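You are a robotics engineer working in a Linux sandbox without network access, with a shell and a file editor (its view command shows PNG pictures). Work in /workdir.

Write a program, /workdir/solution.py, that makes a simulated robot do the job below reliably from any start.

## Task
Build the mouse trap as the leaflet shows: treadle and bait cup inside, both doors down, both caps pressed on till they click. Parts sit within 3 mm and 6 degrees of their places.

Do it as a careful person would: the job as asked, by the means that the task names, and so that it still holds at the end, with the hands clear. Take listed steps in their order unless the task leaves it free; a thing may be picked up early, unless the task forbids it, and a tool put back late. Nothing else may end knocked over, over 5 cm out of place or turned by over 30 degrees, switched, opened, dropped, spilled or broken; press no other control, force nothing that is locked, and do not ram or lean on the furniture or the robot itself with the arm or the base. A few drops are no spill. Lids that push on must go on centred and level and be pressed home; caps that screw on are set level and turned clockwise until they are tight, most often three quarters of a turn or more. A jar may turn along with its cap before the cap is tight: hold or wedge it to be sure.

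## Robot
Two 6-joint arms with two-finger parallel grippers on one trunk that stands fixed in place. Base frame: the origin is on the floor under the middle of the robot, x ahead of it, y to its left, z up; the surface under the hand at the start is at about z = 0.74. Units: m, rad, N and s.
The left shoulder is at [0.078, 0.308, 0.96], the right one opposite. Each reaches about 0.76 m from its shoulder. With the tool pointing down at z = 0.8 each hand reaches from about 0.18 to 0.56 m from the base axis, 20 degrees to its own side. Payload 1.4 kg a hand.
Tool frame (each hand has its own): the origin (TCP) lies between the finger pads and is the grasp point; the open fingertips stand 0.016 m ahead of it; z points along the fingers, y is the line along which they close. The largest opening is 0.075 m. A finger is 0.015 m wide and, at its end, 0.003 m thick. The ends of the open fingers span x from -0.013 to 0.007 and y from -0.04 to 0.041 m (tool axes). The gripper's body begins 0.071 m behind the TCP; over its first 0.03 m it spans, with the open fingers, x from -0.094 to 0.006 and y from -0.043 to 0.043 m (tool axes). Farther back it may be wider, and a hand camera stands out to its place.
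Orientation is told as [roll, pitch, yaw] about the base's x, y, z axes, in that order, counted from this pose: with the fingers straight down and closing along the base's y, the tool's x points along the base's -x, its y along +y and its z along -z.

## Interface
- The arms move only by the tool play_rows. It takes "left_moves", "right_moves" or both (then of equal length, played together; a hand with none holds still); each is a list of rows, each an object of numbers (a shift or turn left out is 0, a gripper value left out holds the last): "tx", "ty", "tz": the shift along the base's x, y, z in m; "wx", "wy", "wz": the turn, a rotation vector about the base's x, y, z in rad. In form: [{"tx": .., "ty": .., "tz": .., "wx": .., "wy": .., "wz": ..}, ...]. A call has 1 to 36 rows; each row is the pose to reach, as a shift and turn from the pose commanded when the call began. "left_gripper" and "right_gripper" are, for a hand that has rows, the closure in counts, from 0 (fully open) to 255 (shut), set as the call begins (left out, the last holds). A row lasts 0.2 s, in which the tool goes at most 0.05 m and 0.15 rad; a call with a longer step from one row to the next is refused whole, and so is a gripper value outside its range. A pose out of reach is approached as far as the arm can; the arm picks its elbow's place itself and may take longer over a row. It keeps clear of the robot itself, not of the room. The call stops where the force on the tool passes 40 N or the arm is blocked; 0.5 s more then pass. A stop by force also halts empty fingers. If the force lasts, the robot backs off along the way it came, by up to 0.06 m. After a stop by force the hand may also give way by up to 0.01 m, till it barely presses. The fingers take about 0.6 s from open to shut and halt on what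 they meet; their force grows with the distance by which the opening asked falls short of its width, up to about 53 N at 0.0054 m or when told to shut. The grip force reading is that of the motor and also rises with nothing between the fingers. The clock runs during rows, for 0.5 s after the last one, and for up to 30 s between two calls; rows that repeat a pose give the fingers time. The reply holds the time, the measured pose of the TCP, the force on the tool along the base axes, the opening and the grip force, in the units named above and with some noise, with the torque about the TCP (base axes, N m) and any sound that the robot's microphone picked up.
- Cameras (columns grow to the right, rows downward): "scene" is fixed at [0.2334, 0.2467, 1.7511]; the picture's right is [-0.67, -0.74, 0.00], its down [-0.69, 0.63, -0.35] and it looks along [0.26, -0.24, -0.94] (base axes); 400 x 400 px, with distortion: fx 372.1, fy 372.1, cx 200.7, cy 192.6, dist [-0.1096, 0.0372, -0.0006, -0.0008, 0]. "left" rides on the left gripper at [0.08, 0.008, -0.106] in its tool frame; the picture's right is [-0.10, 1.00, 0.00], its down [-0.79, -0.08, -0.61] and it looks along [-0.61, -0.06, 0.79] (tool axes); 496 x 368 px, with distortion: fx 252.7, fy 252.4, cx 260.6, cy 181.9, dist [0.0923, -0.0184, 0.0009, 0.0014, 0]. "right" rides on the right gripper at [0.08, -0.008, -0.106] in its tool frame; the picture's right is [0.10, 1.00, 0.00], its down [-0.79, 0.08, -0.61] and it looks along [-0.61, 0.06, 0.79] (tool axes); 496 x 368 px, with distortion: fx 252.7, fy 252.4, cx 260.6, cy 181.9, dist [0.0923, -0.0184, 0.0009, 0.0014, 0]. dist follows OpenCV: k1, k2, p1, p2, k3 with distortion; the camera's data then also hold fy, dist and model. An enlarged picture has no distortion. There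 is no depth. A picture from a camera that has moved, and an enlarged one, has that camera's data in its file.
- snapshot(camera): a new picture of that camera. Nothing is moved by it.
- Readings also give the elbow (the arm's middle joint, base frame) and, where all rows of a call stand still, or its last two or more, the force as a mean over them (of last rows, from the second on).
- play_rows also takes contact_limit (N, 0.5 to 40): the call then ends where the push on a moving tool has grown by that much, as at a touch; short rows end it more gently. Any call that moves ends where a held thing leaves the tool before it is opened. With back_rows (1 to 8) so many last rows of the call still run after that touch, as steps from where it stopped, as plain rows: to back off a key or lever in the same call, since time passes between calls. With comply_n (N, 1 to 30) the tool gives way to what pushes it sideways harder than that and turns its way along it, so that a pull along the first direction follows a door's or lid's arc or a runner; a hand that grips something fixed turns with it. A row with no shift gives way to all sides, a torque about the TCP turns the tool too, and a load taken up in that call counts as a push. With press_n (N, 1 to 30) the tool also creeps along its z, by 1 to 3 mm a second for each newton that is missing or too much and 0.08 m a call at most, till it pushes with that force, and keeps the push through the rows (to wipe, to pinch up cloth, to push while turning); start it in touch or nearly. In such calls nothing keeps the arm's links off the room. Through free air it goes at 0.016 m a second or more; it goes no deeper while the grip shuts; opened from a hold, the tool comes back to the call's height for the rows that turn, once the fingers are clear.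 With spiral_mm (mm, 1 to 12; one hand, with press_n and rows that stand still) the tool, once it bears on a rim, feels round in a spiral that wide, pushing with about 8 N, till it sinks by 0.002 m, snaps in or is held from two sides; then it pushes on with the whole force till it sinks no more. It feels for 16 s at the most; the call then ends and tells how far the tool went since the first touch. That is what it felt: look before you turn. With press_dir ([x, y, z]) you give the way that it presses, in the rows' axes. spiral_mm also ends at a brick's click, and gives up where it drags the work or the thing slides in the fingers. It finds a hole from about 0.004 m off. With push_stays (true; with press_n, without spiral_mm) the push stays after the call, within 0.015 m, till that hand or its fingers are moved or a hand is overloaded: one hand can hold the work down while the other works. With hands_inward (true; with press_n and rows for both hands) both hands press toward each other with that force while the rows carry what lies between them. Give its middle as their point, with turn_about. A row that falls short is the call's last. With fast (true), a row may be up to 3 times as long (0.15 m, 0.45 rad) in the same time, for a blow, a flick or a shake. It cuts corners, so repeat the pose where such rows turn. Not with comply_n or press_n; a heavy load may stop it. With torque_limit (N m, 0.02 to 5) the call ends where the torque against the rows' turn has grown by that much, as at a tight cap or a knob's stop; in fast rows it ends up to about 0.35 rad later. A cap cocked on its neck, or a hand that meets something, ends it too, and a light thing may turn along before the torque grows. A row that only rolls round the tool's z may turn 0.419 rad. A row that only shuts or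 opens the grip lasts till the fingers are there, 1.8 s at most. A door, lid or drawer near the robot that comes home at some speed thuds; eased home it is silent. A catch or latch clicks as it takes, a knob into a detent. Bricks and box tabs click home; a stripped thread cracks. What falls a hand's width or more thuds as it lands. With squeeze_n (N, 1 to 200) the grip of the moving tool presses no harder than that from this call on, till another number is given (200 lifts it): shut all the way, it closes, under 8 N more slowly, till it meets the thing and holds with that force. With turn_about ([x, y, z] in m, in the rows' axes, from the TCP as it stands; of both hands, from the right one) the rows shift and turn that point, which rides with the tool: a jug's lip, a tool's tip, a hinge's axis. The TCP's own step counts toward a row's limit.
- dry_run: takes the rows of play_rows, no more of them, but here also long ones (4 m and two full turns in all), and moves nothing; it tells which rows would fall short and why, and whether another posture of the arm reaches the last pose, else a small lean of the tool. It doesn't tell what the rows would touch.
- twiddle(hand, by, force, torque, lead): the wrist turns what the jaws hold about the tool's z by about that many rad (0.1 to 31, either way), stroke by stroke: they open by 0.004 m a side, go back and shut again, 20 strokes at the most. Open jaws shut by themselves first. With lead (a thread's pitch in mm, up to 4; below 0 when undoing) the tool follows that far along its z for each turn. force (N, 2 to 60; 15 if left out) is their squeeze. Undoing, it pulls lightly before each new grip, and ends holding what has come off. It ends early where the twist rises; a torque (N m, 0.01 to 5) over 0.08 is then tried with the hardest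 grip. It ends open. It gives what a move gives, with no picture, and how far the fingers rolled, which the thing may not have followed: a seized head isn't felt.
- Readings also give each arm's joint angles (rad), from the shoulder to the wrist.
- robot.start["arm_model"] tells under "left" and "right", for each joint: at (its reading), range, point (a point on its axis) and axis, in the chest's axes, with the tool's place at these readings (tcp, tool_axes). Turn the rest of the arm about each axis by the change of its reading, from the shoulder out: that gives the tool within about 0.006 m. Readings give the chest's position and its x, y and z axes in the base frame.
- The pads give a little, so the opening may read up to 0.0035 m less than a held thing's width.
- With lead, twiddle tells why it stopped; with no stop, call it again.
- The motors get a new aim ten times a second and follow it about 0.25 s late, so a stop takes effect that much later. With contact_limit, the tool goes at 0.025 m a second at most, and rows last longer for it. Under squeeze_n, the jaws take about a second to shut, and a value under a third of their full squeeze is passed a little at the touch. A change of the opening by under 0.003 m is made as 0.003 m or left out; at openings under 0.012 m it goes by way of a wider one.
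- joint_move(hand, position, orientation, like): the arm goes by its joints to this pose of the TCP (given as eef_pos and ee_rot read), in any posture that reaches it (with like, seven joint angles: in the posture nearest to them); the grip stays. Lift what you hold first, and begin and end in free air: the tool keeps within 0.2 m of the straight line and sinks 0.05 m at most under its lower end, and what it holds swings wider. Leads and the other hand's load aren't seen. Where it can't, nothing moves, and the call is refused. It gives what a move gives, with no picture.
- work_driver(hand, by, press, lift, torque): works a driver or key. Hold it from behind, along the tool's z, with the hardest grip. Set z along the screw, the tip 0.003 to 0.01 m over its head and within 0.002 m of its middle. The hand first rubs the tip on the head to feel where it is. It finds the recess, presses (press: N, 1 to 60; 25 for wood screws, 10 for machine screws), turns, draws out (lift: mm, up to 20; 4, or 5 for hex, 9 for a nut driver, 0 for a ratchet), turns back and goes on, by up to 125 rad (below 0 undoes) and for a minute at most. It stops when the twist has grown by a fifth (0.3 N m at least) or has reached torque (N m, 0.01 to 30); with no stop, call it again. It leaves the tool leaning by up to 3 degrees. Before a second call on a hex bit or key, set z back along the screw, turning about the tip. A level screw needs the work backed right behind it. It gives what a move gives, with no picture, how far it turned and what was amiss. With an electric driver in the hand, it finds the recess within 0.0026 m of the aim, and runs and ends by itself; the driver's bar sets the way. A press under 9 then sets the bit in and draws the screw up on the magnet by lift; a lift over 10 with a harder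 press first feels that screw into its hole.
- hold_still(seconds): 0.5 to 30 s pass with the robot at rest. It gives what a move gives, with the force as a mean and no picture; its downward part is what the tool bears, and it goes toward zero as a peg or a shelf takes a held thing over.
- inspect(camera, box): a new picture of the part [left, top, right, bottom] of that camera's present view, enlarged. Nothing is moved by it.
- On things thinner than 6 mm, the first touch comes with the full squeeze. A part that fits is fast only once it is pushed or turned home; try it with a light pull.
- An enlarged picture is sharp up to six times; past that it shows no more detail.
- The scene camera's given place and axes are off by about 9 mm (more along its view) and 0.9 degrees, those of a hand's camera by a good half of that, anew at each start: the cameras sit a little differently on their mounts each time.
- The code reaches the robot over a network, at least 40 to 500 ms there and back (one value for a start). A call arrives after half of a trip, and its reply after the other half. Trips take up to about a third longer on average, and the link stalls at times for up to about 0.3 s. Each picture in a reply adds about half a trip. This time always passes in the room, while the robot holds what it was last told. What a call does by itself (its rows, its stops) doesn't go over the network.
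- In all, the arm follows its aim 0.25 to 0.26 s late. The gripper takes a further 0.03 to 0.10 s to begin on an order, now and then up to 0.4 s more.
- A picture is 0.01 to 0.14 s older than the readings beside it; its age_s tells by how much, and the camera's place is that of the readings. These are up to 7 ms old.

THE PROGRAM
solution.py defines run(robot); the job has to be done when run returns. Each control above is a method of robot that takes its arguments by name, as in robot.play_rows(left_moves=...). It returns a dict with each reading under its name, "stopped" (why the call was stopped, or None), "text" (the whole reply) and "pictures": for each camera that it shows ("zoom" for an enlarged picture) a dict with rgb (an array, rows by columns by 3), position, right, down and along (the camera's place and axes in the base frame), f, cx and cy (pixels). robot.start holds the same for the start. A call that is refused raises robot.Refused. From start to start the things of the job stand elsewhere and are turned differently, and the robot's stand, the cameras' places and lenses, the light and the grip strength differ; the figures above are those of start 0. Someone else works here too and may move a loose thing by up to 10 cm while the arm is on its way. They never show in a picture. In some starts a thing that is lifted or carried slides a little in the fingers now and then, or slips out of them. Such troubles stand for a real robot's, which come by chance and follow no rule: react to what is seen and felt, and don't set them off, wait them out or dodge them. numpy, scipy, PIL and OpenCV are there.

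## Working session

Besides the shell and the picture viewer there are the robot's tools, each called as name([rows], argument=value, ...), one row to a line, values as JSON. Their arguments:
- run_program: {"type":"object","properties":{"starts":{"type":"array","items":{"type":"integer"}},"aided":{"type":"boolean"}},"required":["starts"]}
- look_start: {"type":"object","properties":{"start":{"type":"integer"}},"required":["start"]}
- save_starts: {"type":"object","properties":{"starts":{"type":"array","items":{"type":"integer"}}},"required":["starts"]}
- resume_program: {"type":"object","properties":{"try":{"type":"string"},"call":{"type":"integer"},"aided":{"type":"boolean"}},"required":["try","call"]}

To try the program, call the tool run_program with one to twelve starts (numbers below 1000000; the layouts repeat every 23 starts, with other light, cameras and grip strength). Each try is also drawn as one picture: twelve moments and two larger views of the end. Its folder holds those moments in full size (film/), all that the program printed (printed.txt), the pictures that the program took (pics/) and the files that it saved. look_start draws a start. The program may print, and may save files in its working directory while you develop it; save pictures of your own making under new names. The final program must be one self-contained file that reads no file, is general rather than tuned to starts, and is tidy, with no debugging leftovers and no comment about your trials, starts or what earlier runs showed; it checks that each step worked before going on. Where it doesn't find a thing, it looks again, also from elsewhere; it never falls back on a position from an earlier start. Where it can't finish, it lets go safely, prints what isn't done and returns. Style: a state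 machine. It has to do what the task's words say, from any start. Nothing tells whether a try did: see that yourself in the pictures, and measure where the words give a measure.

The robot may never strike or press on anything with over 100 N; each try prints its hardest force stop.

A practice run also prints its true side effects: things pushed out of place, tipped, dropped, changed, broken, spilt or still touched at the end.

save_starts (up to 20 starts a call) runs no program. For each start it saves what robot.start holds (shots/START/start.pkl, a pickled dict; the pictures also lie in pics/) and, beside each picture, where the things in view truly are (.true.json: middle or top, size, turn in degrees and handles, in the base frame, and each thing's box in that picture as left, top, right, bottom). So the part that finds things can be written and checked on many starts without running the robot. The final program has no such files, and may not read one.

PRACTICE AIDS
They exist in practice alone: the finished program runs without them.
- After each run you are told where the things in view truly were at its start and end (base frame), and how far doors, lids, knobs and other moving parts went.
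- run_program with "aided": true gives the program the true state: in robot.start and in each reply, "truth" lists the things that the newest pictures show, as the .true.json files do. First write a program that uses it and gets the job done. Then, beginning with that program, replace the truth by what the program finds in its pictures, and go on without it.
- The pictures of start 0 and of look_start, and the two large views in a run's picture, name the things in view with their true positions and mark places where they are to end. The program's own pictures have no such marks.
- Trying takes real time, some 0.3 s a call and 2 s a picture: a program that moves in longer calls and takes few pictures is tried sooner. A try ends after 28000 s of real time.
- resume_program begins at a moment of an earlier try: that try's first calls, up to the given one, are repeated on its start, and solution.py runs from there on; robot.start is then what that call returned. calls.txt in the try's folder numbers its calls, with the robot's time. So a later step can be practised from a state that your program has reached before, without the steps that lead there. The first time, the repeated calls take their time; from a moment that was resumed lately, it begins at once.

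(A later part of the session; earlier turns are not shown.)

View /workdir/dev/o.png

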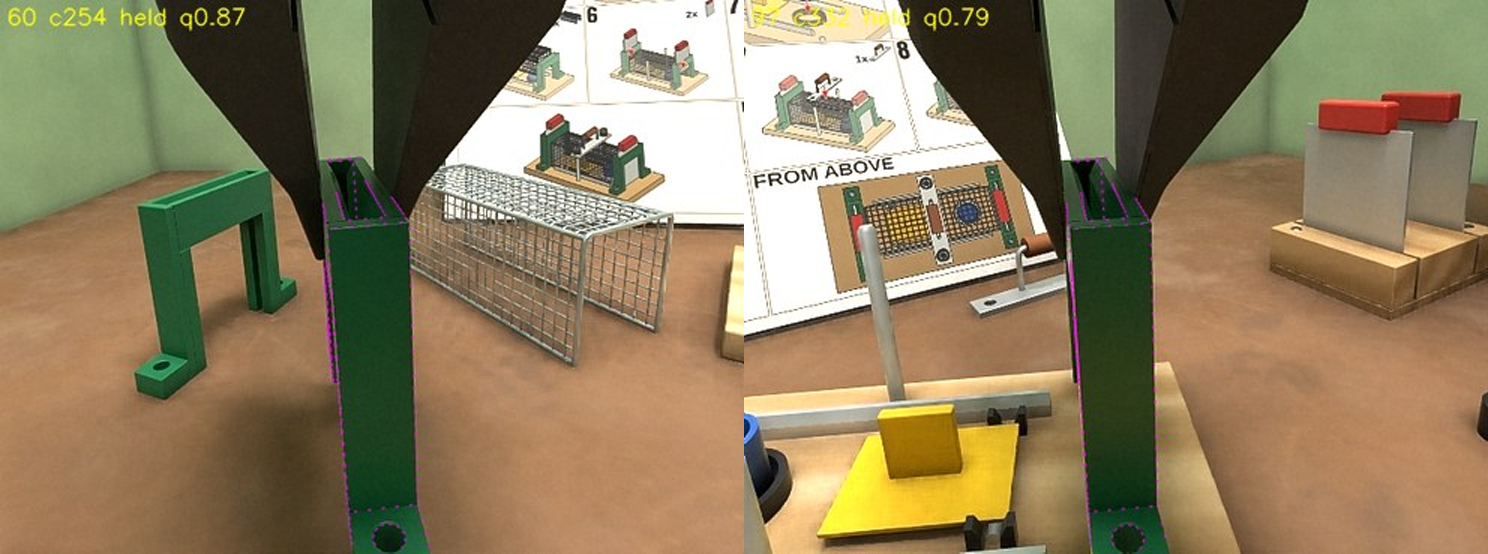

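```bash
cd /workdir; cat src/c_vis.py src/d_rig.py
```

```text
# ---------------------------------------------------------------- measuring in pictures

def sample(image, uv):
    return cv2.remap(image, uv[..., 0].astype(np.float32), uv[..., 1].astype(np.float32), cv2.INTER_LINEAR,
                     borderMode=cv2.BORDER_REPLICATE)


class View:
    """A picture without distortion.

    T is the camera's pose as the robot reports it. Poses are told in the camera's frame till the view is placed.
    """

    def __init__(self, picture):
        self.rgb, self.f = picture["rgb"], picture["f"]
        self.centre = np.array([picture["cx"], picture["cy"]]) - 0.5
        self.size = np.array(self.rgb.shape[1::-1])
        if "dist" in picture:
            K = np.array([[self.f, 0, self.centre[0]], [0, self.f, self.centre[1]], [0, 0, 1]])
            lens = K.copy()
            lens[1, 1] = picture["fy"]
            self.rgb = cv2.undistort(self.rgb, lens, np.array(picture["dist"], float), None, K)
        u, _, vt = np.linalg.svd(np.array([picture["right"], picture["down"], picture["along"]]).T)
        self.T = pose(u @ vt, picture["position"])
        self.tone = np.sqrt(self.rgb.astype(np.float32) + 6)
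        self.blind = np.zeros(self.rgb.shape[:2], np.uint8)
        self.cache, self.at = {}, np.eye(4)

    def placed(self, camera):
        """The same view for poses that are told in the world's frame."""
        view = copy(self)
        view.at = inv(camera)
        return view

    def pixels(self, points):
        return self.centre + self.f * points[..., :2] / np.maximum(points[..., 2:], 1e-3)

    def rays(self, uv):
        uv = np.asarray(uv, float)
        return np.concatenate([(uv - self.centre) / self.f, np.ones(uv.shape[:-1] + (1,))], -1)

    def shows(self, uv, margin=0):
        return (uv >= margin).all(-1) & (uv <= self.size - 1 - margin).all(-1)

    def tints(self, blur):
        """Redness, blueness and lightness of each pixel."""
        if ("tints", blur) not in self.cache:
            light = np.log(cv2.GaussianBlur(self.rgb.astype(np.float32), (0, 0), blur) + 8)
            self.cache["tints", blur] = cv2.transform(light, np.array([[3, -3, 0], [0, -3, 3], [1, 1, 1]]) / 3)
        return self.cache["tints", blur]

    def smooth(self, blur):
        if blur not in self.cache:
            self.cache[blur] = cv2.GaussianBlur(self.tone, (0, 0), blur)
        return self.cache[blur]

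    def field(self, blur):
        """Edge direction, as a doubled angle, times a strength that saturates."""
        if ("field", blur) not in self.cache:
            gx, gy = (cv2.Sobel(self.smooth(1.0), -1, 1 - k, k) / 8 for k in (0, 1))
            xx, yy, xy = (gx * gx).sum(2), (gy * gy).sum(2), (gx * gy).sum(2)
            F = np.dstack([xx - yy, 2 * xy]) / (xx + yy + 0.03)[..., None]
            self.cache["field", blur] = cv2.GaussianBlur(F, (0, 0), blur) * max(1.0, blur / 1.5)
        return self.cache["field", blur]


def outline(view, shape, T, screens=()):
    """The visible edge points of a shape at pose T.

    screens lists (shape, pose, grow) of what may hide it. Returns each point's index, place in the shape,
    pixel, normal in the picture and the colour cue that holds across it.
    """
    T, screens = view.at @ T, [(other, view.at @ at, grow) for other, at, grow in screens]
    eye = inv(T)[:3, 3]
    P, facing, rim, side = shape.contour(eye)
    C = apply(T, P)
    uv = view.pixels(C)
    i = np.flatnonzero(facing & (C[:, 2] > 0.02) & view.shows(uv, 3))
    i = i[view.blind[uv[i, 1].astype(int), uv[i, 0].astype(int)] == 0]
    sharp = P + shape.radius * (shape.n1 + shape.n2)
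    if shape.solids:
        i = i[~shape.hides(eye, sharp[i] + 0.5 * MM * unit(eye - sharp[i]), -shape.depth) | (shape.limb[i] == WIRE)]
    for other, at, grow in screens:
        back, rays = inv(at), unit(C[i])
        near = np.linalg.norm(np.cross(rays, apply(at, other.middle)), axis=1) < other.size / 2 + grow
        near[near] = other.hides(back[:3, 3], apply(back, C[i[near]] - (0.5 * MM + 2 * grow) * rays[near]), grow)
        i = i[~near]
    along = view.pixels(C[i] + 1e-4 * shape.tangent[i] @ T[:3, :3].T) - uv[i]
    long = np.linalg.norm(along, axis=1) > 0.25e-4 * view.f / C[i, 2]
    i, along = i[long], unit(along[long])
    normal = np.c_[along[:, 1], -along[:, 0]]
    outward = view.pixels(C[i] + 1e-4 * side[i] @ T[:3, :3].T) - uv[i]
    normal *= np.where((outward * normal).sum(1) < 0, -1, 1)[:, None]
    cue = shape.cues[i] * rim[i, None]
    if shape.one_colour and shape.solids:
        beside = sharp[i] + 0.7 * MM * side[i]
        cue[shape.hides(eye, beside + 0.3 * unit(beside - eye), 0.1 * MM - shape.depth)] = 0
    return i, P[i], uv[i], normal, cue


def crossings(view, uv, normal, cue, width, wire):
    """The four strongest edges or wires that cross each normal near its point: offsets in pixels and strengths."""
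    blur = 0.7 if width < 2 else 1.2 if width < 5 else 2.0
    step = max(0.5, blur / 2)
    count = int((2.5 * width + 1) / step) + 2
    s = step * np.arange(-count, count + 1)
    line, along = uv[:, None] + s[:, None] * normal[:, None], np.c_[-normal[:, 1], normal[:, 0]][:, None]
    a, b, c = (sample(view.smooth(blur), line + k * 1.5 * blur * along) for k in (-1, 0, 1))
    profile = (a + b + c) / 3
    slope = np.linalg.norm(profile[:, 2:] - profile[:, :-2], axis=2) / (2 * step)
    if wire.any():
        k = np.arange(1, 2 * count)
        left, right = (profile[wire][:, k] - profile[wire][:, np.clip(k + d, 0, 2 * count)] for d in (-4, 4))
        slope[wire] = np.sqrt(np.maximum((left * right).sum(2), 0)) / (4 * step)
    before, mid, after = slope[:, :-2], slope[:, 1:-1], slope[:, 2:]
    askew = np.linalg.norm(c - a, axis=2)[:, 2:-2] / (3 * blur)
    level = mid * max(blur, 1.0)
    power = level ** 2 / (level ** 2 + 0.15 ** 2) * (1 + 0.1 * np.minimum(level, 2)) / 1.2
    power *= (mid > before) & (mid >= after) & (askew < 0.6 * mid)
    change = np.log(profile[:, :-4] / profile[:, 4:])
    power *= np.clip(1 + 6 * (change * cue[:, None]).sum(2) / (np.linalg.norm(change, axis=2) + 0.01), 0.2, 1)
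    offset = s[2:-2] + step * np.clip(0.5 * (before - after) / np.minimum(before - 2 * mid + after, -1e-6), -0.5, 0.5)
    best = np.argsort(-power, axis=1)[:, :4]
    return np.take_along_axis(offset, best, 1), np.take_along_axis(power, best, 1)


def slopes(view, T, P, normal):
    """How each point moves along its normal with a small motion of the shape in its own frame."""
    C = apply(T, P)
    g = np.c_[normal, -(normal * C[:, :2]).sum(1) / C[:, 2]] * (view.f / C[:, 2:]) @ T[:3, :3]
    return np.c_[g, np.cross(P, g)]


class Match:
    """A fitted pose, its information matrix, the share of edge points that agree, and their number."""

    def __init__(self, T, information, quality, count):
        self.T, self.information, self.quality, self.count = T, information, quality, count


def fit(views, shape, T, prior, screens=(), widths=(4, 2.5, 1.5, 1), mean=None):
    """Moves pose T till the shape's edges lie on those of the pictures, held to mean by the prior."""
    mean = T if mean is None else mean
    for width in widths:
        found = []
        for view in views:
            i, P, uv, normal, cue = outline(view, shape, T, screens)
            if len(i):
                offset, power = crossings(view, uv, normal, cue, width, shape.limb[i] == WIRE)
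                found.append((view, P, normal, (uv * normal).sum(1)[:, None] + offset, power, shape.weight[i]))
        if not found:
            return Match(T, prior, 0.0, 0)
        for _ in range(5):
            H, b, agree, count = prior.copy(), -prior @ log6(inv(mean) @ T), 0.0, 0.0
            for view, P, normal, goal, power, weight in found:
                error = goal - (view.pixels(apply(view.at @ T, P)) * normal).sum(1)[:, None]
                like = power * np.exp(-0.5 * (error / width) ** 2)
                share = like / (like.sum(1, keepdims=True) + 0.15) * weight.clip(0)[:, None] / (2 * width ** 2)
                J = slopes(view, view.at @ T, P, normal)
                H += J.T @ (J * share.sum(1)[:, None])
                b += J.T @ (share * error).sum(1)
                agree += weight @ (power * np.exp(-0.5 * (error / 1.2) ** 2)).max(1)
                count += weight.clip(1e-6).sum()
            T = T @ exp6(np.linalg.solve(H, b))
    return Match(T, H, agree / count, count)


def window(image, low, high):
    """The part of an image between two pixels, black beyond its border."""
    M = np.array([[1, 0, -low[0]], [0, 1, -low[1]]], float)
    return cv2.warpAffine(image, M, (int(high[0] - low[0]), int(high[1] - low[1])), flags=cv2.INTER_NEAREST)


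def slide(view, shape, T, reach, screens=(), blur=2.0):
    """The best shift of a shape in the picture within reach pixels, and how well the edges agree there."""
    i, _, uv, n, _ = outline(view, shape, T, screens)
    if len(i) < 8:
        return np.zeros(2), 0.0
    reach, p = int(reach), np.rint(uv).astype(int)
    low, high, weight = p.min(0), p.max(0) + 1, shape.weight[i] / np.abs(shape.weight[i]).sum()
    kernel = np.zeros((high[1] - low[1], high[0] - low[0], 2), np.float32)
    np.add.at(kernel, (p[:, 1] - low[1], p[:, 0] - low[0]),
              np.c_[n[:, 0] ** 2 - n[:, 1] ** 2, 2 * n[:, 0] * n[:, 1]] * weight[:, None])
    score = cv2.matchTemplate(window(view.field(blur), low - reach, high + reach), kernel, cv2.TM_CCORR)
    _, best, _, at = cv2.minMaxLoc(score)
    return np.array(at, float) - reach, best


def swung(view, shape, T, offset):
    """Pose T swung about the camera so that the shape moves by offset in the picture."""
    uv = np.clip(view.pixels(apply(T, shape.points.mean(0))), 0, view.size)
    return exp6(np.r_[0, 0, 0, np.cross(unit(view.rays(uv)), unit(view.rays(uv + offset)))]) @ T


def glided(view, shape, T, offset, normal):
    """Pose T moved in the plane with that normal so that the shape moves by offset in the picture."""
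    middle = apply(T, shape.points.mean(0))
    ray = view.rays(view.pixels(middle) + offset)
    return shift(*(ray * (normal @ middle) / (normal @ ray) - middle)) @ T


def stitched(whole, tiles, scale=2.4):
    """One sharp view made of enlarged tiles, each brought to the exposure of the whole picture."""
    coarse = View(whole)
    big = dict(tiles[0], f=scale * coarse.f, cx=scale * whole["cx"] + 50, cy=scale * whole["cy"] + 50)
    size = tuple(int(scale * n) + 100 for n in coarse.size)

    def spread(rgb, f, cx, cy):
        k = big["f"] / f
        M = np.array([[k, 0, big["cx"] - 0.5 - k * (cx - 0.5)], [0, k, big["cy"] - 0.5 - k * (cy - 0.5)]])
        return cv2.warpAffine(rgb.astype(np.float32), M, size)

    ground = spread(coarse.rgb, coarse.f, whole["cx"], whole["cy"])
    total, weight = 1e-3 * ground, np.full(ground.shape[:2], 1e-3, np.float32)
    for tile in tiles:
        lens = tile["f"], tile["cx"], tile["cy"]
        fade = np.outer(*(np.minimum(np.arange(n), np.arange(n)[::-1]) for n in tile["rgb"].shape[:2]))
        rgb, fade = spread(tile["rgb"], *lens), spread(fade, *lens)
        a, b = (image[::4, ::4][fade[::4, ::4] > 0] for image in (ground, rgb))
        both = (np.minimum(a, b).min(1) > 20) & (np.maximum(a, b).max(1) < 240)
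        if both.any():
            total += fade[..., None] * cv2.transform(rgb, np.diag(np.median(a[both] / b[both], axis=0)))
            weight += fade
    view = View(dict(big, rgb=np.clip(total / weight[..., None], 0, 255).astype(np.uint8)))
    view.blind[weight < 1] = 1
    return view


def silhouette(view, solids, T, low=(0, 0), size=None):
    """Mask of solids, given by their corners, at pose T in the camera's frame, in a window that begins at low."""
    mask = np.zeros((view.size if size is None else size)[::-1], np.uint8)
    for corners in solids:
        C = apply(T, corners)
        if C[:, 2].max() > 0.01:
            uv = np.clip(view.pixels(C) - low, -2e4, 2e4)
            cv2.fillConvexPoly(mask, cv2.convexHull(np.rint(8 * uv).astype(np.int32)), 1, 8, 3)
    return mask


class Weave:
    """Where a picture shows wire mesh. Its edges fit in many places, a cell apart, but its outline in only one."""

    def __init__(self, view, shape, T, screens):
        depth = max(np.percentile(apply(T, shape.hull)[:, 2], 15), 0.08)
        self.view, self.shape, self.cell = view, shape, MESH * MM * view.f / depth
        slope = np.sqrt(sum((cv2.Sobel(view.smooth(0.8), -1, 1 - k, k) / 8) ** 2 for k in (0, 1)).sum(2))
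        grain, disc = np.percentile(slope, 25), cv2.getStructuringElement(cv2.MORPH_ELLIPSE, [int(1.1 * self.cell) | 1] * 2)
        edges = np.clip((slope - 4 * grain) / (0.1 + grain), 0, 1)
        self.odds = 3 * cv2.morphologyEx(edges, cv2.MORPH_CLOSE, disc) - 2
        self.odds[cv2.dilate(sum(silhouette(view, other.corners, at) for other, at, _ in screens), disc) > 0] = 0

    def score(self, T):
        return self.odds[silhouette(self.view, self.shape.corners, T) > 0].sum() / self.cell ** 2

    def cover(self, T, prior):
        """Pose T moved, as the prior allows, till the shape covers the mesh."""
        spread, u = np.linalg.cholesky(np.linalg.inv(prior)), np.zeros(6)
        for step in (1, 1, 1, 1, 0.5, 0.5, 0.25):
            for axis in step * np.eye(6):
                u = max((u, u - axis, u + axis), key=lambda u: self.score(T @ exp6(spread @ u)) - 0.1 * u @ u)
        return T @ exp6(spread @ u)

    def fit(self, T, prior, screens):
        T = self.cover(T, prior)
        return max((fit([self.view], self.shape, T @ shift(cells * MESH * MM), prior, screens, (3.5, 2.5, 1.5, 1), T)
                    for cells in (0, -0.5, 0.5, -1, 1)), key=lambda match: match.quality + 0.02 * self.score(match.T))

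# ---------------------------------------------------------------- calibration

def camera_mount(name):
    s = SIDE[name]
    u, _, vt = np.linalg.svd([[-0.0975 * s, -0.787, -0.6092], [0.9952, -0.0771 * s, -0.0596 * s], [0, -0.6121, 0.7908]])
    return pose(u @ vt, (0.08, 0.008 * s, -0.106))


class Calibration:
    """A Kalman filter over each arm's joint offsets, sag and camera mount, the scene camera and the board."""
    ARM, SCENE, BOARD = {"left": 0, "right": 18}, slice(36, 42), slice(42, 48)
    PLAY = np.array([2.5, 1.5, 1.5, 2.0, 2.0, 2.0]) * 1e-3

    def __init__(self, scene):
        arm = np.r_[[0.04] * 6, 0, 0.002, 0.003, 0.006, 0.015, 0, 4 * MM, 4 * MM, 6 * MM, [0.5 * DEG] * 3]
        self.P = np.diag(np.r_[arm, arm, 7 * MM, 7 * MM, 12 * MM, [0.8 * DEG] * 3, np.zeros(6)] ** 2)
        self.x = np.zeros(48)
        self.x[[7, 8, 9, 10]] = self.x[[25, 26, 27, 28]] = 0.001, 0.003, 0.008, 0.025
        self.given = {"scene": scene, "board": np.eye(4), **{name: camera_mount(name) for name in SIDE}}

    def offsets(self, name):
        return self.x[self.ARM[name]:][:6]

    def error(self, name, q):
        return self.offsets(name) + self.x[self.ARM[name]:][6:12] * gravity_load(name, q)

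    def mount(self, name):
        return self.given[name] @ exp6(self.x[self.ARM[name]:][12:18])

    def scene(self):
        return self.given["scene"] @ exp6(self.x[self.SCENE])

    def board(self):
        return self.given["board"] @ exp6(self.x[self.BOARD])

    def set_board(self, T, doubt):
        self.given["board"] = T
        self.x[self.BOARD] = self.P[self.BOARD] = self.P[:, self.BOARD] = 0
        self.loosen_board(doubt)

    def loosen_board(self, doubt):
        self.P[self.BOARD, self.BOARD] += np.diag(np.array([1, 1, 0, 0, 0, 8]) * doubt) ** 2

    def expect(self, measure, name=None):
        """A pose that follows from the state, how it changes with the state, and its covariance."""
        T, J = measure(), np.zeros((6, 48))
        for k in np.flatnonzero(np.diag(self.P)):
            self.x[k] += 1e-6
            D = inv(T) @ measure()
            self.x[k] -= 1e-6
            J[:, k] = D[[0, 1, 2, 2, 0, 1], [3, 3, 3, 1, 2, 0]] / 1e-6
        S = J @ self.P @ J.T + np.linalg.inv(belief(0.15, 0.05))
        if name:
            play = J[:, self.ARM[name]:][:, :6] * self.PLAY
            S += play @ play.T
        return T, J, S

    def absorb(self, expected, match):
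        """Takes in a fit that was made with the expected pose and covariance as its prior."""
        T, J, S = expected
        gain = self.P @ J.T @ np.linalg.inv(S)
        self.x += gain @ log6(inv(T) @ match.T)
        self.P -= gain @ (S - np.linalg.inv(match.information)) @ gain.T
        self.P = (self.P + self.P.T) / 2


# ---------------------------------------------------------------- one arm

OPEN, STEP = 75 * MM, 4.5 * MM
PAD = shift(-1.5 * MM, 0, 8 * MM)
REST = np.array([0, -0.5, 2.1, 1.25, np.pi / 2, 0])
STIFFNESS = np.array([400, 450, 300, 40, 40, 40])


def in_fingers(hold, mm, degrees):
    """Prior for a held thing: the pads fix it, but for a shift in their plane and a turn in it."""
    to_pad = carried(inv(PAD) @ hold)
    return to_pad.T @ belief((mm, 0.3, mm), (0.8, degrees, 0.8)) @ to_pad


class Trouble(Exception):
    """Something keeps the present step from going on."""


class Hand:
    """An arm with its gripper and camera.

    q is the joint angles as read, and aim is where the joints come to rest, on average, under the present command.
    load is the thing in the fingers, hold its pose in the tool frame, and held the mean and prior for measuring that.
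    heard is what the microphone has picked up since the load was taken.
    cramped tells that the last move fell short only because the arm keeps clear of the robot's body.
    """

    def __init__(self, robot, name, calibration):
        self.robot, self.name, self.calibration = robot, name, calibration
        self.lens = View(robot.start["pictures"][name])
        self.load = self.hold = self.held = self.gripped = None
        self.heard, self.cramped = "", False
        self.read(robot.start)
        self.aim, self.looks = self.joints(), 0

    def read(self, reply):
        self.q = np.delete(reply[self.name + "_joint angles"], 2)
        self.width = reply[self.name + "_width"]
        self.heard += str(reply.get("heard", ""))

    def dropped(self):
        return bool(self.load) and self.width < self.gripped / 2

    def bodies(self):
        """The gripper and its load, each as shape and pose in the tool frame."""
        return [(gripper_shape(self.width), np.eye(4))] + ([(self.load.shape, self.hold)] if self.load else [])

    def joints(self):
        return self.q + self.calibration.error(self.name, self.q)

    def tool(self):
        return forward(self.name, self.joints())

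    def mount(self):
        return self.calibration.mount(self.name)

    def camera(self):
        return self.tool() @ self.mount()

    def aimed(self):
        return forward(self.name, self.aim)

    def as_read(self, q):
        """The tool pose that the robot reads when its joints truly stand at q."""
        return forward(self.name, q - self.calibration.error(self.name, q - self.calibration.error(self.name, q)))

    def allows(self, q):
        return within_limits(q, 0.1, 0.75) & within_limits(q - self.calibration.offsets(self.name), 0.1, 0.6)

    def strain(self, T):
        """How awkward tool poses are for this arm; infinite where it cannot take them."""
        q = inverse(self.name, T)
        cost = ((np.maximum(1.3 - q[..., 2], 0) / 0.55) ** 2 + 0.5 * (q[..., 3] / 1.45) ** 8
                + 0.5 * (q[..., 4] - np.pi / 2) ** 2 + 0.7 * (q[..., 5] / 1.95) ** 6)
        return np.where(self.allows(q) & (T[..., 2, 2] < -0.3), cost, np.inf)

    def sees_foot(self, grip):
        """Whether the foot of a thing that is held by this grip is in the camera's view."""
        return self.lens.shows(self.lens.pixels(inv(grip.G @ self.mount())[:3, 3]), 20)

    def sees_little(self, thing, tool, load, hold):
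        """From 0 to 1, how far the camera falls short of a good view of a thing, past a load, from this tool pose."""
        back = inv(self.mount())
        edges = outline(self.lens, thing.shape, back @ inv(tool) @ thing.T, [(load.shape, back @ hold, MM)])[0]
        return max(1 - len(edges) / 120, 0)

    def solve(self, T):
        q = inverse(self.name, T)
        if not within_limits(q - self.calibration.offsets(self.name), 0.02, 0.48):
            raise Trouble("a pose is out of reach")
        return q

    def play(self, aims, **options):
        """Aims at these joint angles, one row for each; tells whether all rows were played."""
        for k in range(0, len(aims), 36):
            start, rows = self.as_read(self.aim), []
            for T in map(self.as_read, aims[k:k + 36]):
                step = np.r_[T[:3, 3] - start[:3, 3], Rotation.from_matrix(T[:3, :3] @ start[:3, :3].T).as_rotvec()]
                rows.append(dict(zip(("tx", "ty", "tz", "wx", "wy", "wz"), step.tolist())))
            reply = self.robot.play_rows(**{self.name + "_moves": rows}, **options)
            self.read(reply)
            whole = not reply["stopped"] and "as far as the arm can" not in reply["text"]
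            self.cramped = not reply["stopped"] and "meet the robot's body" in reply["text"]
            self.aim = aims[k:k + 36][-1] if whole else self.joints()
            if self.dropped():
                raise Trouble(f"the {self.load.kind.name} has slipped out of the fingers")
            if not whole:
                return False
        return True

    def steps(self, way, stride, start=None):
        """The way through these joint angles, cut into rows that go no farther than stride."""
        if not np.isfinite(way).all():
            raise Trouble("a pose is out of reach")
        rows = [self.aim if start is None else start]
        for q in way:
            poses = forward(self.name, np.linspace(rows[-1], q, 7))
            longest = max(max(d / stride, a / min(0.12, 5 * stride)) for d, a in map(gap, poses, poses[1:]))
            rows += list(np.linspace(rows[-1], q, int(6 * longest) + 2)[1:])
        return rows[1:]

    def go(self, rows):
        if not self.play(rows):
            raise Trouble("the arm was stopped")

    def travel(self, way, stride):
        self.aim, self.looks = self.joints(), 0
        self.go(self.steps(way, stride))

    def rise(self, height, onward=()):
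        """Goes slowly straight up, then briskly along the onward joint angles."""
        heights = np.linspace(0, max(height, MM), int(max(height, 0) / (10 * MM)) + 2)[1:]
        rows = self.steps([inverse(self.name, shift(z=z) @ self.aimed()) for z in heights], 0.006)
        self.go(rows + self.steps(onward, 0.02, rows[-1]))

    def settle(self, T, via=()):
        """Comes to T from a little above, each joint always from the same side, so that friction acts alike."""
        if len(via):
            self.aim, self.looks = self.joints(), 0
        q = self.solve(T)
        up = 3 * (q - inverse(self.name, shift(z=-5 * MM) @ T))
        back = np.where(np.abs(up) > 0.016, up, np.where(up < -0.003, -0.016, 0.016))
        if not self.play(self.steps([*via, q + back], 0.015) + [q + back * k / 3 for k in (3, 2, 1, 0)]):
            if not self.cramped or not (self.play(self.steps([q], STEP)) or self.cramped):
                raise Trouble("the arm was stopped")

    def reckon(self, moved, free=True):
        """Takes in a look that showed the work moved by so much. In free air it also tells where the arm rests."""
        aim = moved @ self.aimed()
        if free:
            self.looks = 1 if gap(aim, self.tool())[0] > 3 * MM else min(self.looks + 1, 3)
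            aim = blend(aim, self.tool(), 1 / self.looks)
        q = inverse(self.name, aim)
        self.aim = q if np.isfinite(q).all() else self.joints()

    def descend(self, T):
        """Goes straight down onto T in short steps till something holds it up; returns how far above T it ends."""
        height, step = max(self.aimed()[2, 3] - T[2, 3], 0), 0
        while True:
            height = max(height - step, 0)
            rows = self.steps([self.solve(shift(z=height) @ T)], STEP + MM)
            whole = self.play(rows + rows[-1:])
            lag = self.tool()[2, 3] - T[2, 3] - height
            if not (whole or self.cramped) or not height or lag > STEP:
                return height + lag
            step = min(STEP, STEP + 1.5 * MM - lag)

    def glide(self, *poses):
        """Goes slowly in straight lines through these poses, and waits a moment at each."""
        way = [blend(A, B, share) for A, B in zip([self.aimed(), *poses], poses) for share in (0.33, 0.67, 1, 1)]
        self.go(self.steps([self.solve(T) for T in way], STEP))

    def feel(self, way):
        """Lifts a little and sets down again, farther and farther along this direction and against it, till it sinks."""
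        start, level = self.aimed(), self.tool()[2, 3]
        up = shift(z=level - start[2, 3] + 4 * MM)
        for distance in 1.5, 3, 4.5, -1.5, -3, -4.5:
            down = shift(*distance * MM * way) @ start
            self.glide(up @ self.aimed(), up @ down, down)
            if self.tool()[2, 3] < level - 2.5 * MM:
                break

    def press(self, T, force):
        """Pushes straight down from tool pose T: each joint is aimed past it by what its spring then has to bear."""
        q = self.solve(T)
        heights = (forward(self.name, np.vstack([q, q + 1e-5 * np.eye(6)])) @ PAD)[:, 2, 3]
        rows = self.steps([q - force * (heights[1:] - heights[0]) / 1e-5 / STIFFNESS], 0.003)
        return self.play(rows + rows[-1:] * 2)

    def relax(self):
        """Takes back the part of the command that only presses on something."""
        self.play(self.steps([self.joints()], 0.003))

    def grip(self, width, squeeze=200):
        counts = round(255 * (1 - np.clip(width, 0, OPEN) / OPEN))
        self.play([self.aim] * 7, squeeze_n=squeeze, **{self.name + "_gripper": counts})

    def take(self, thing, hold):
        self.load, self.gripped, self.heard, thing.stand, thing.quality = thing, self.width, "", None, 0.0
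        self.trust(hold, 1.2, 0.7)

    def trust(self, hold, mm, degrees):
        self.hold, self.held = hold, (hold, in_fingers(hold, mm, degrees))

    def picture(self, points=None, margin=0):
        """A picture that frames these world points with a margin in pixels, or else the whole view."""
        size = self.lens.size
        middle, span = size / 2, size
        if points is not None:
            uv = np.clip(self.lens.pixels(apply(inv(self.camera()), points)), 0, size)
            span = size * np.clip(((np.ptp(uv, axis=0) + 2 * margin) / size).max(), 0.42, 1)
            middle = np.clip((uv.min(0) + uv.max(0)) / 2, span / 2, size - span / 2)
        box = np.r_[middle - span / 2, middle + span / 2].round().astype(int).tolist()
        return View(self.robot.inspect(camera=self.name, box=box)["pictures"]["zoom"])
```

```bash
cd /workdir/dev; cat raw.py; cat t38.py | head -60; grep -n "def guide" -A22 ../src/e_kinds.py ../src/b_shape.py | head -70; grep -n "FINE\b" ../src/*.py | head -3
```

```text
# raw.py RUN box(l,t,r,b in 0..1, upright) call... : enlarged crops of raw pictures
import sys,pickle,glob,cv2,numpy as np
run=sorted(glob.glob('/workdir/runs/*'+sys.argv[1]))[-1];box=[float(a) for a in sys.argv[2].split(',')];want=[int(a) for a in sys.argv[3:]];ims=[]
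f=open(run+'/log.pks','rb');n=-1
while want:
    name,k,r=pickle.load(f);n+=1
    if n>=want[0] and isinstance(r,dict) and r.get('pictures'):
        want.pop(0)
        for c,p in r['pictures'].items():
            im=cv2.imdecode(np.frombuffer(p['rgb'],np.uint8),1)[::-1,::-1,::-1];h,w=im.shape[:2];im=im[int(box[1]*h):int(box[3]*h),int(box[0]*w):int(box[2]*w)]
            s=750/im.shape[1];im=np.ascontiguousarray(np.clip(cv2.resize(im,None,fx=s,fy=s,interpolation=cv2.INTER_CUBIC)*1.7,0,255).astype(np.uint8))
            cv2.putText(im,f'{n}',(4,14),0,0.5,(255,255,255),2);ims.append(im)
H=min(i.shape[0] for i in ims);ims=[i[:H] for i in ims]
while len(ims)%2: ims.append(ims[0]*0)
cv2.imwrite('/workdir/dev/o.png',np.vstack([np.hstack(ims[k:k+2]) for k in range(0,len(ims),2)]))
import sys
src=open('/workdir/dev/rp.py').read().replace("pickle.dump(_out,open(_run_dir+'/fits.pkl','wb'));print(len(_out))","")
exec(src)
j=_job[0];p=j.place;h=p.hand
np.set_printoptions(precision=4,suppress=True)
print('T',p.T,'G',p.grip.G,'clear',p.clear,'rise',p.rise,'opening',p.opening,sep='\n')
pickle.dump(dict(T=p.T,G=p.grip.G,hold=h.hold,clear=p.clear,rise=p.rise,opening=p.opening,tool=h.tool(),aimed=h.aimed(),things=[(t.kind.name,t.T) for t in j.world.things[1:]]),open('/workdir/dev/sv/p105.pkl','wb'))
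print(h.tool()@h.hold)
../src/b_shape.py:205:def guide_shape():
../src/b_shape.py-206-    s = Shape(3.0, GREEN)
../src/b_shape.py-207-    for b in (-1, 1):
../src/b_shape.py-208-        s.box((-8, 8), (b * 32.2, b * 36.4), (0, GUIDE_TOP))
../src/b_shape.py-209-        s.box((-8, 8), (b * 36.4, b * 52), (0, 9.6))
../src/b_shape.py-210-        s.circle((0, b * 44, 9.6), Z, 3.4)
../src/b_shape.py-211-        s.box((b * 4.2, b * 8), (-26.2, 26.2), (57.8, GUIDE_TOP))
../src/b_shape.py-212-        for a in (-1, 1):
../src/b_shape.py-213-            s.box((a * 4.2, a * 8), (b * 26.2, b * 32.2), (0, GUIDE_TOP))
../src/b_shape.py-214-    return s.done()
../src/b_shape.py-215-
../src/b_shape.py-216-
../src/b_shape.py-217-def tunnel_shape():
../src/b_shape.py-218-    s = Shape(3.0, GREY)
../src/b_shape.py-219-    x, y, z, r = 68.8, 26.7, 58.3, 1.25
../src/b_shape.py-220-    s.box((-70, 70), (-28, 28), (56.8, TUNNEL_TOP), weight=0)
../src/b_shape.py-221-    for b in (-1, 1):
../src/b_shape.py-222-        s.box((-70, 70), (b * 25.3, b * 28), (0, TUNNEL_TOP), weight=0)
../src/b_shape.py-223-        s.rod((3 - x, b * y, z - 0.3), (x - 3, b * y, z - 0.3), r, 0.5)
../src/b_shape.py-224-        s.rod((3 - x, b * y, r), (x - 3, b * y, r), r, 0.5)
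../src/b_shape.py-225-        s.rod((b * x, 3 - y, z), (b * x, y - 3, z), r, 2)
../src/b_shape.py-226-        for a in (-1, 1):
../src/b_shape.py-227-            s.rod((a * x, b * y, 3), (a * x, b * y, z - 3), r, 1.2)
../src/f_find.py:6:FINE, COARSE = (5, 3.5, 2.5, 1.5, 1), (12, 10, 8, 6, 4, 2.5, 1.5, 1)
../src/f_find.py:253:        matches = [fit([view], shape, T, belief(1.2, 1), self.screens, FINE[1:]) for view in self.views]
../src/i_eyes.py:9:def track(views, shape, T, prior, screens, reach, widths=FINE):
```

```bash
cd /workdir; cat src/e_kinds.py; ls dev/*.py | tr '\n' ' '; cat dev/hook.py 2>/dev/null | head -150
```

```text
# ---------------------------------------------------------------- the things of the job

LEANS = (-36, -15, 0, 12, 24, 36, 46, 54, 62)
HALF_TURN, UNHOOKED = turn(2, np.pi), 3


class Grip:
    """A way to hold a spot of that width. G is the tool's pose in the thing's frame; cost tells how awkward it is.

    after is the grip that it becomes when the closing fingers turn the thing into line with them.
    """

    def __init__(self, G, width, cost=0.0, after=None):
        self.G, self.width, self.cost, self.after = G, width, cost, after or self


def grips(point, yaws, width, cost=0.0, leans=LEANS):
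    """Grips from above. point is (x, y, height of the fingertips); lengths in mm, angles in degrees."""
    found = []
    for yaw in yaws:
        for lean in leans:
            G = tool_pose(np.array(point) * MM, yaw * DEG, lean * DEG) @ inv(PAD)
            tips = apply(G, gripper_shape(0).corners[0])[:, 2].min()
            found.append(Grip(shift(z=point[2] * MM - tips) @ G, width * MM, cost + ((lean - 8) / 40) ** 2))
    return found


def skewed(straight, tilts=(), twists=(), follows=1.0):
    """These grips and, for more reach, the same tilted sideways or twisted about the upright by so many degrees.

    The closing fingers take the thing along by all of a twist, and by the share follows of a tilt.
    """
    found = list(straight)
    for grip in straight:
        frame = flat(*(grip.G @ PAD)[:3, 3], np.arctan2(-grip.G[0, 1], grip.G[1, 1]))
        for (axis, angle), sign in product([(0, tilt) for tilt in tilts] + [(2, twist) for twist in twists], (-1, 1)):
            G, left = (frame @ turn(axis, share * sign * angle * DEG) @ inv(frame) @ grip.G for share in (1, 1 - follows))
            after = grip if axis or follows == 1 else Grip(left, grip.width + 3 * MM) if follows else None
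            found.append(Grip(G, grip.width, grip.cost + 0.8 + angle / 30, after))
    return found


def pinched(kind, T):
    """Grips from above on a fallen thing, each across an axis that is about level."""
    up, found = T[2, :3], []
    for point, axis, width in kind.pinches:
        axis = unit(np.cross(Z, up)) if kind.round and axis is Y and abs(up[2]) < 0.97 else axis
        for y in (axis, -axis) if abs(axis @ up) < 0.6 else ():
            x = unit(np.cross(y, up))
            for lean in (-36, -31, -24, -12, 5, 24, 36, 43, 49):
                G = pose(np.c_[x, y, np.cross(x, y)], np.array(point) * MM) @ tool_pose((0, 0, 0), 0, lean * DEG) @ inv(PAD)
                sunk = max(TABLE_Z + 1.5 * MM - lowest(gripper_shape((width + 20) * MM, False), T @ G), 0)
                if sunk < 8 * MM:
                    found.append(Grip(shift(*sunk * up) @ G, width * MM, 80 * sunk + 2 * (axis @ up) ** 2))
    return found


def fingertip(tool):
    """The lowest corner of the shut fingers' ends."""
    return min(apply(tool, np.vstack(gripper_shape(0).corners[0:8:4])), key=lambda corner: corner[2])


def touches(kind, T):
    """Grips of no width, to drag a thing: the shut fingertips are hooked over its far edge, or only set on its top."""
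    found = []

    def free(point):
        return kind.shape.distance(apply(inv(T), [point]))[0] > 2.5 * MM

    for top in apply(T, np.array(kind.tops) * MM) + kind.round * kind.shape.high[0] * Z:
        hooked = free(top)
        for yaw, lean, roll in product(range(-160, 161, 20), (0, 20, 40, 55, 66), (-85, -45, 0, 45, 85)):
            tool = tool_pose((0, 0, 0), yaw * DEG, lean * DEG) @ turn(2, roll * DEG)
            if ((lean or not roll) and lean - abs(roll) / 3 < 42 and free(top + 4 * MM * Z)
                    and not (hooked and (lean > 60 or free(top - 0.012 * tool[:3, 2] * [1, 1, 0])))):
                cost = lean / 60 + abs(roll) / 150 + UNHOOKED * (not hooked)
                found.append(Grip(inv(T) @ shift(*(top - fingertip(tool))) @ tool, 0, cost))
    return found


@lru_cache(maxsize=None)
def snug(shape, grip, way):
    """The least opening at which the gripper comes off a thing that it holds by this grip, going that way."""
    poses = [shift(*np.multiply(way, distance)) @ grip.G for distance in (0, 0.007, 0.016)]
    for opening in np.arange(grip.width + 2 * MM, OPEN, 3 * MM) if grip.width else [0]:
        if all(apart(gripper_shape(opening), G, shape, np.eye(4), -0.5 * MM) for G in poses):
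            return opening - 2 * MM
    return np.inf


class Look:
    """Redness, blueness and lightness against the table's, their spread, and the solids that have this colour.

    A highlight takes the colour up to the share gloss of the way to white.
    """

    def __init__(self, colour, spread, gloss=0.0, solids=slice(None)):
        self.colour, self.spread, self.gloss, self.solids = np.float32(colour), np.float32(spread), gloss, solids


class Kind:
    """A sort of thing. It is the same folds times in a turn, and its origin rests that many mm above the table.

    holds are its grips when it stands. pinches, each a point, an axis and a width in mm, serve when it has fallen.
    tops are spots by which it can be dragged; a round thing has its middle there.
    """

    def __init__(self, name, shape, folds=1, look=None, holds=(), pinches=(), tops=(), rest=0.0, squeeze=200, berth=4.0):
        self.name, self.shape, self.folds, self.look = name, shape, folds, look
        self.grips, self.pinches, self.tops = holds, pinches, tops
        self.rest, self.squeeze, self.berth = TABLE_Z + rest * MM, squeeze, berth * MM
        self.turns, self.round = turn(2, np.arange(folds) * 2 * np.pi / folds), folds > 2
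        self.patch = shape.corners[look.solids] if look else None

    def stands(self, T):
        return T[2, 2] > 0.985 and abs(T[2, 3] - self.rest) < 5 * MM

    def levelled(self, T):
        return flat(*T[:2, 3], self.rest, yaw_of(T))

    def at_rest(self, T):
        """A measured pose without the errors that the table rules out."""
        if self.stands(T):
            return self.levelled(T)
        return laid(self.shape, T) if lowest(self.shape, T) < TABLE_Z + 3 * MM else T

    def like(self, T, other):
        """Pose T in the like turn that is nearest to another pose."""
        return min(T @ self.turns, key=lambda turned: gap(turned, other)[1])


FRAME = Kind("robot's frame", frame_shape(), berth=11)
RACK = Kind("door rack", rack_shape())
LEAFLET = Kind("leaflet", leaflet_shape(), 1, Look((-0.2, 0.22, 0.6), (0.06, 0.1, 0.25), 0, slice(1)), berth=15)
BOARD = Kind("board", board_shape(), 1, Look((-0.08, -0.03, 0.44), (0.06, 0.09, 0.15), 0.5, slice(1)),
             [grip for y in (-POST_Y, POST_Y) for grip in grips((0, y, 42), range(0, 360, 30), 6, 0, (5, 30, 50))],
             rest=BOARD_TOP, berth=2.5)
DOOR = Kind("door", door_shape(), 2, Look((0.72, 0.1, -0.15), (0.2, 0.2, 0.35), 0.4, slice(1, 2)),
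            grips((0, 0, 86), [90], 12, 0.9) + grips((0, 0, 89.7), [0], 39.2),
            [((0, 0, 99), Y, 39.2), ((0, 0, 76), Y, 62), ((0, 0, 50), Y, 62)],
            list(product((-1, 1), (-18, 18), (15, 65))), rest=6)
GUIDE = Kind("guide", guide_shape(), 2, Look((-0.8, -0.13, -0.5), (0.13, 0.15, 0.3), 0.8),
             skewed(grips((0, 0, 57), [90], 16) + grips((0, -22, 57), [90], 16, 0.5, LEANS[-3:]), [12], [25, 40]),
             [((0, -31.3, 40), Y, 10.2), ((0, 31.3, 40), Y, 10.2), ((0, 0, 68), X, 16)],
             list(product((-8, 8), (-22, 22), [68])), berth=6)
TREADLE = Kind("treadle", treadle_shape(), 1, Look((-0.09, -0.7, 0.3), (0.1, 0.22, 0.3), 0.4, slice(2)),
               skewed(grips((1, 0, 10), [0, 180], 4) + grips((1, 0, 17), [0, 180], 4, 0.3, LEANS[-3:]), [], [25])
               + grips((1, 0, 10), [90, 270], 22, 0.3) + grips((1, 0, 17), [90, 270], 22, 0.6, LEANS[-3:]),
               [((0, 0, 4.7), X, 52), ((0, 0, 4.7), Y, 38)])
CUP = Kind("cup", cup_shape(), 24, Look((-0.5, 0.7, -0.4), (0.16, 0.18, 0.35), 0.4),
           grips((0, 0, 10), [0], 24), [((0, 0, 14), Y, 24), ((0, 0, 12), Z, 24)], [(0, 0, 12)], squeeze=20)
TUNNEL = Kind("tunnel", tunnel_shape(), 2, Look((-0.19, 0.19, 0.04), (0.07, 0.08, 0.2), 0.3),
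              skewed([grip for x in (-52, -35, -18, 18, 35) for grip in grips((x, 0, 36), [0], 56, (x / 60) ** 2)],
                     [9, 17], follows=0.5),
              [((x, 0, 35), Y, 56) for x in (-50, 0, 50)],
              [(a * x, b * y, TUNNEL_TOP) for x, y in ((50, 36), (40, 19)) for a in (-1, 1) for b in (-1, 1)])
HANDLE = Kind("handle", handle_shape(), 2, Look((-0.25, 0.26, 0.25), (0.07, 0.09, 0.25), 1, slice(1)),
              skewed(grips((0, 0, 21), [90], 12.9), [20, 35, 50], [25], follows=0) + grips((0, 0, 13), [0], 47.9, 0.6),
              [((0, 0, 22), Y, 47.9), ((0, 0, 32), Z, 12.9), ((0, -33, 1.5), X, 18), ((0, 33, 1.5), X, 18)])
CAP = Kind("cap", cap_shape(), 24, Look((-0.17, 0.19, -0.8), (0.08, 0.1, 0.3), 0.3),
           grips((0, 0, 2.5), [0], 15), [((0, 0, 11), Y, 15), ((0, 0, 5), Y, 15), ((0, 0, 8), Z, 16)], [(0, 0, 8)])
PARTS = DOOR, GUIDE, TREADLE, CUP, TUNNEL, HANDLE, CAP


class Seat:
    """A part's place on the board, in mm. The part is lined up gate mm above it, just clear of what it meets."""

    def __init__(self, kind, place, gate):
        self.kind, self.T, self.gate = kind, shift(*np.array(place) * MM), gate * MM

    def takes(self, local):
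        """Whether a part at this pose on the board sits in the seat."""
        middle = shift(*self.kind.shape.points.mean(0))
        distance, angle = gap(local @ middle, self.kind.like(self.T, local) @ middle)
        return distance < 3 * MM and (np.arccos(min(local[2, 2], 1)) if self.kind.round else angle) < 5 * DEG


LEAFLET_STEPS = ([Seat(TREADLE, (FORK_X - AXLE_X, 0, 0), 12.5), Seat(CUP, (RING_X, 0, 0), 10.5)]
                 + [Seat(GUIDE, (x, 0, 0), 14.5) for x in (-GUIDE_X, GUIDE_X)]
                 + [Seat(TUNNEL, (0, 0, 0), GUIDE_TOP + 3.5)]
                 + [Seat(DOOR, (x, 0, 0), GUIDE_TOP + 3.5) for x in (-GUIDE_X, GUIDE_X)]
                 + [Seat(HANDLE, (0, 0, TUNNEL_TOP), POST_TOP - TUNNEL_TOP + 3.5)]
                 + [Seat(CAP, (0, y, TUNNEL_TOP + PLATE_TOP), 13.5) for y in (-POST_Y, POST_Y)])
TRAP = Kind("trap", joined([(BOARD.shape, np.eye(4))] + [(seat.kind.shape, seat.T) for seat in LEAFLET_STEPS]), berth=8)


class Thing:
    """A thing at world pose T. stand is the rack that holds it, and quality tells how well it last fitted."""

    def __init__(self, kind, T):
        self.kind, self.shape, self.T, self.stand, self.quality = kind, kind.shape, T, None, 0.0

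    def fallen(self):
        return self.T[2, 2] < 0.87
dev/cl.py dev/col.py dev/dbg.py dev/e1.py dev/ed.py dev/fr.py dev/hook.py dev/inject.py dev/jams.py dev/lay.py dev/lib.py dev/mos.py dev/ov.py dev/p.py dev/p1.py dev/pics.py dev/pm.py dev/prep.py dev/raw.py dev/rp.py dev/sh.py dev/st.py dev/t1.py dev/t10.py dev/t11.py dev/t12.py dev/t13.py dev/t14.py dev/t15.py dev/t16.py dev/t17.py dev/t18.py dev/t19.py dev/t2.py dev/t20.py dev/t21.py dev/t22.py dev/t23.py dev/t24.py dev/t25.py dev/t26.py dev/t27.py dev/t28.py dev/t29.py dev/t3.py dev/t30.py dev/t31.py dev/t32.py dev/t33.py dev/t34.py dev/t35.py dev/t36.py dev/t37.py dev/t38.py dev/t39.py dev/t4.py dev/t40.py dev/t41.py dev/t42.py dev/t43.py dev/t44.py dev/t5.py dev/t6.py dev/t7.py dev/t8.py dev/t9.py dev/tl.py dev/trace.py dev/wl.py dev/x1.py dev/x2.py dev/x3.py dev/x4.py dev/x5.py dev/x_drag.py dev/x_fr.py dev/x_gl.py dev/x_look.py dev/x_pivot.py dev/x_tun.py dev/x_up.py dev/xh.py 
# ======================================================== development hook (not part of the final program)
import pickle as _pk, os as _os, time as _tm, traceback as _tb
np.set_printoptions(precision=4, suppress=True, linewidth=200)
class _Rec:
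    def __init__(s, robot):
        s._r = robot; s.start = robot.start; s.Refused = robot.Refused; s.n = 0; s.truth = robot.start.get('truth')
        s.f = open('log.pks', 'wb'); s._put('start', {}, robot.start)
    def _put(s, name, k, r):
        if isinstance(r, dict):
            r = dict(r); r['pictures'] = {c: {**p, 'rgb': cv2.imencode('.png', p['rgb'], [cv2.IMWRITE_PNG_COMPRESSION, 1])[1].tobytes()} for c, p in r.get('pictures', {}).items()}
        _pk.dump((name, k, r), s.f); s.f.flush()
    def __getattr__(s, name):
        def call(**k):
            s.n += 1; _G['n'] = s.n
            try: r = getattr(s._r, name)(**k)
            except s.Refused as e:
                s._put(name, k, 'refused: ' + str(e)); note('REFUSED', name, e); raise
            s._put(name, k, r)
            if r.get('truth'): s.truth = r['truth']
            if 'time' in r: _G['t'] = r['time']
            if r.get('stopped'): note('STOP', r['stopped'][:110])
            extra = {a: b for a, b in r.items() if not a.startswith(('left_', 'right_', 'chest', 'stop', 'time', 'text', 'pictures', 'truth')) and 'times; it has' not in a and 'joints allow' not in a and a != 'taken' and 'head pan' not in a}
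            if extra: note('EXTRA', str(extra)[:300])
            return r
        return call
_G = {'n': 0, 't': 0, 'f': None, 'k': 0}
def note(*a):
    if _G['f'] is None: _G['f'] = open('notes.txt', 'w')
    print('[%d %.0fs]' % (_G['n'], _G['t']), *a, file=_G['f'], flush=True)
def mmdeg(T):
    d = log6(T) if np.ndim(T) == 2 else T
    return '(%.2f %.2f %.2f | %.2f %.2f %.2f)' % (*(d[:3] / MM), *(d[3:] / DEG))
_run = run
def run(robot):
    t0 = _tm.process_time()
    try: _run(robot if isinstance(robot, _Rec) or type(robot).__name__ == "Replay" else _Rec(robot))
    except Exception:
        note(_tb.format_exc()); print(_tb.format_exc()[-600:])
    print('calls', _G['n'], 'cpu %.0f' % (_tm.process_time() - t0))
```

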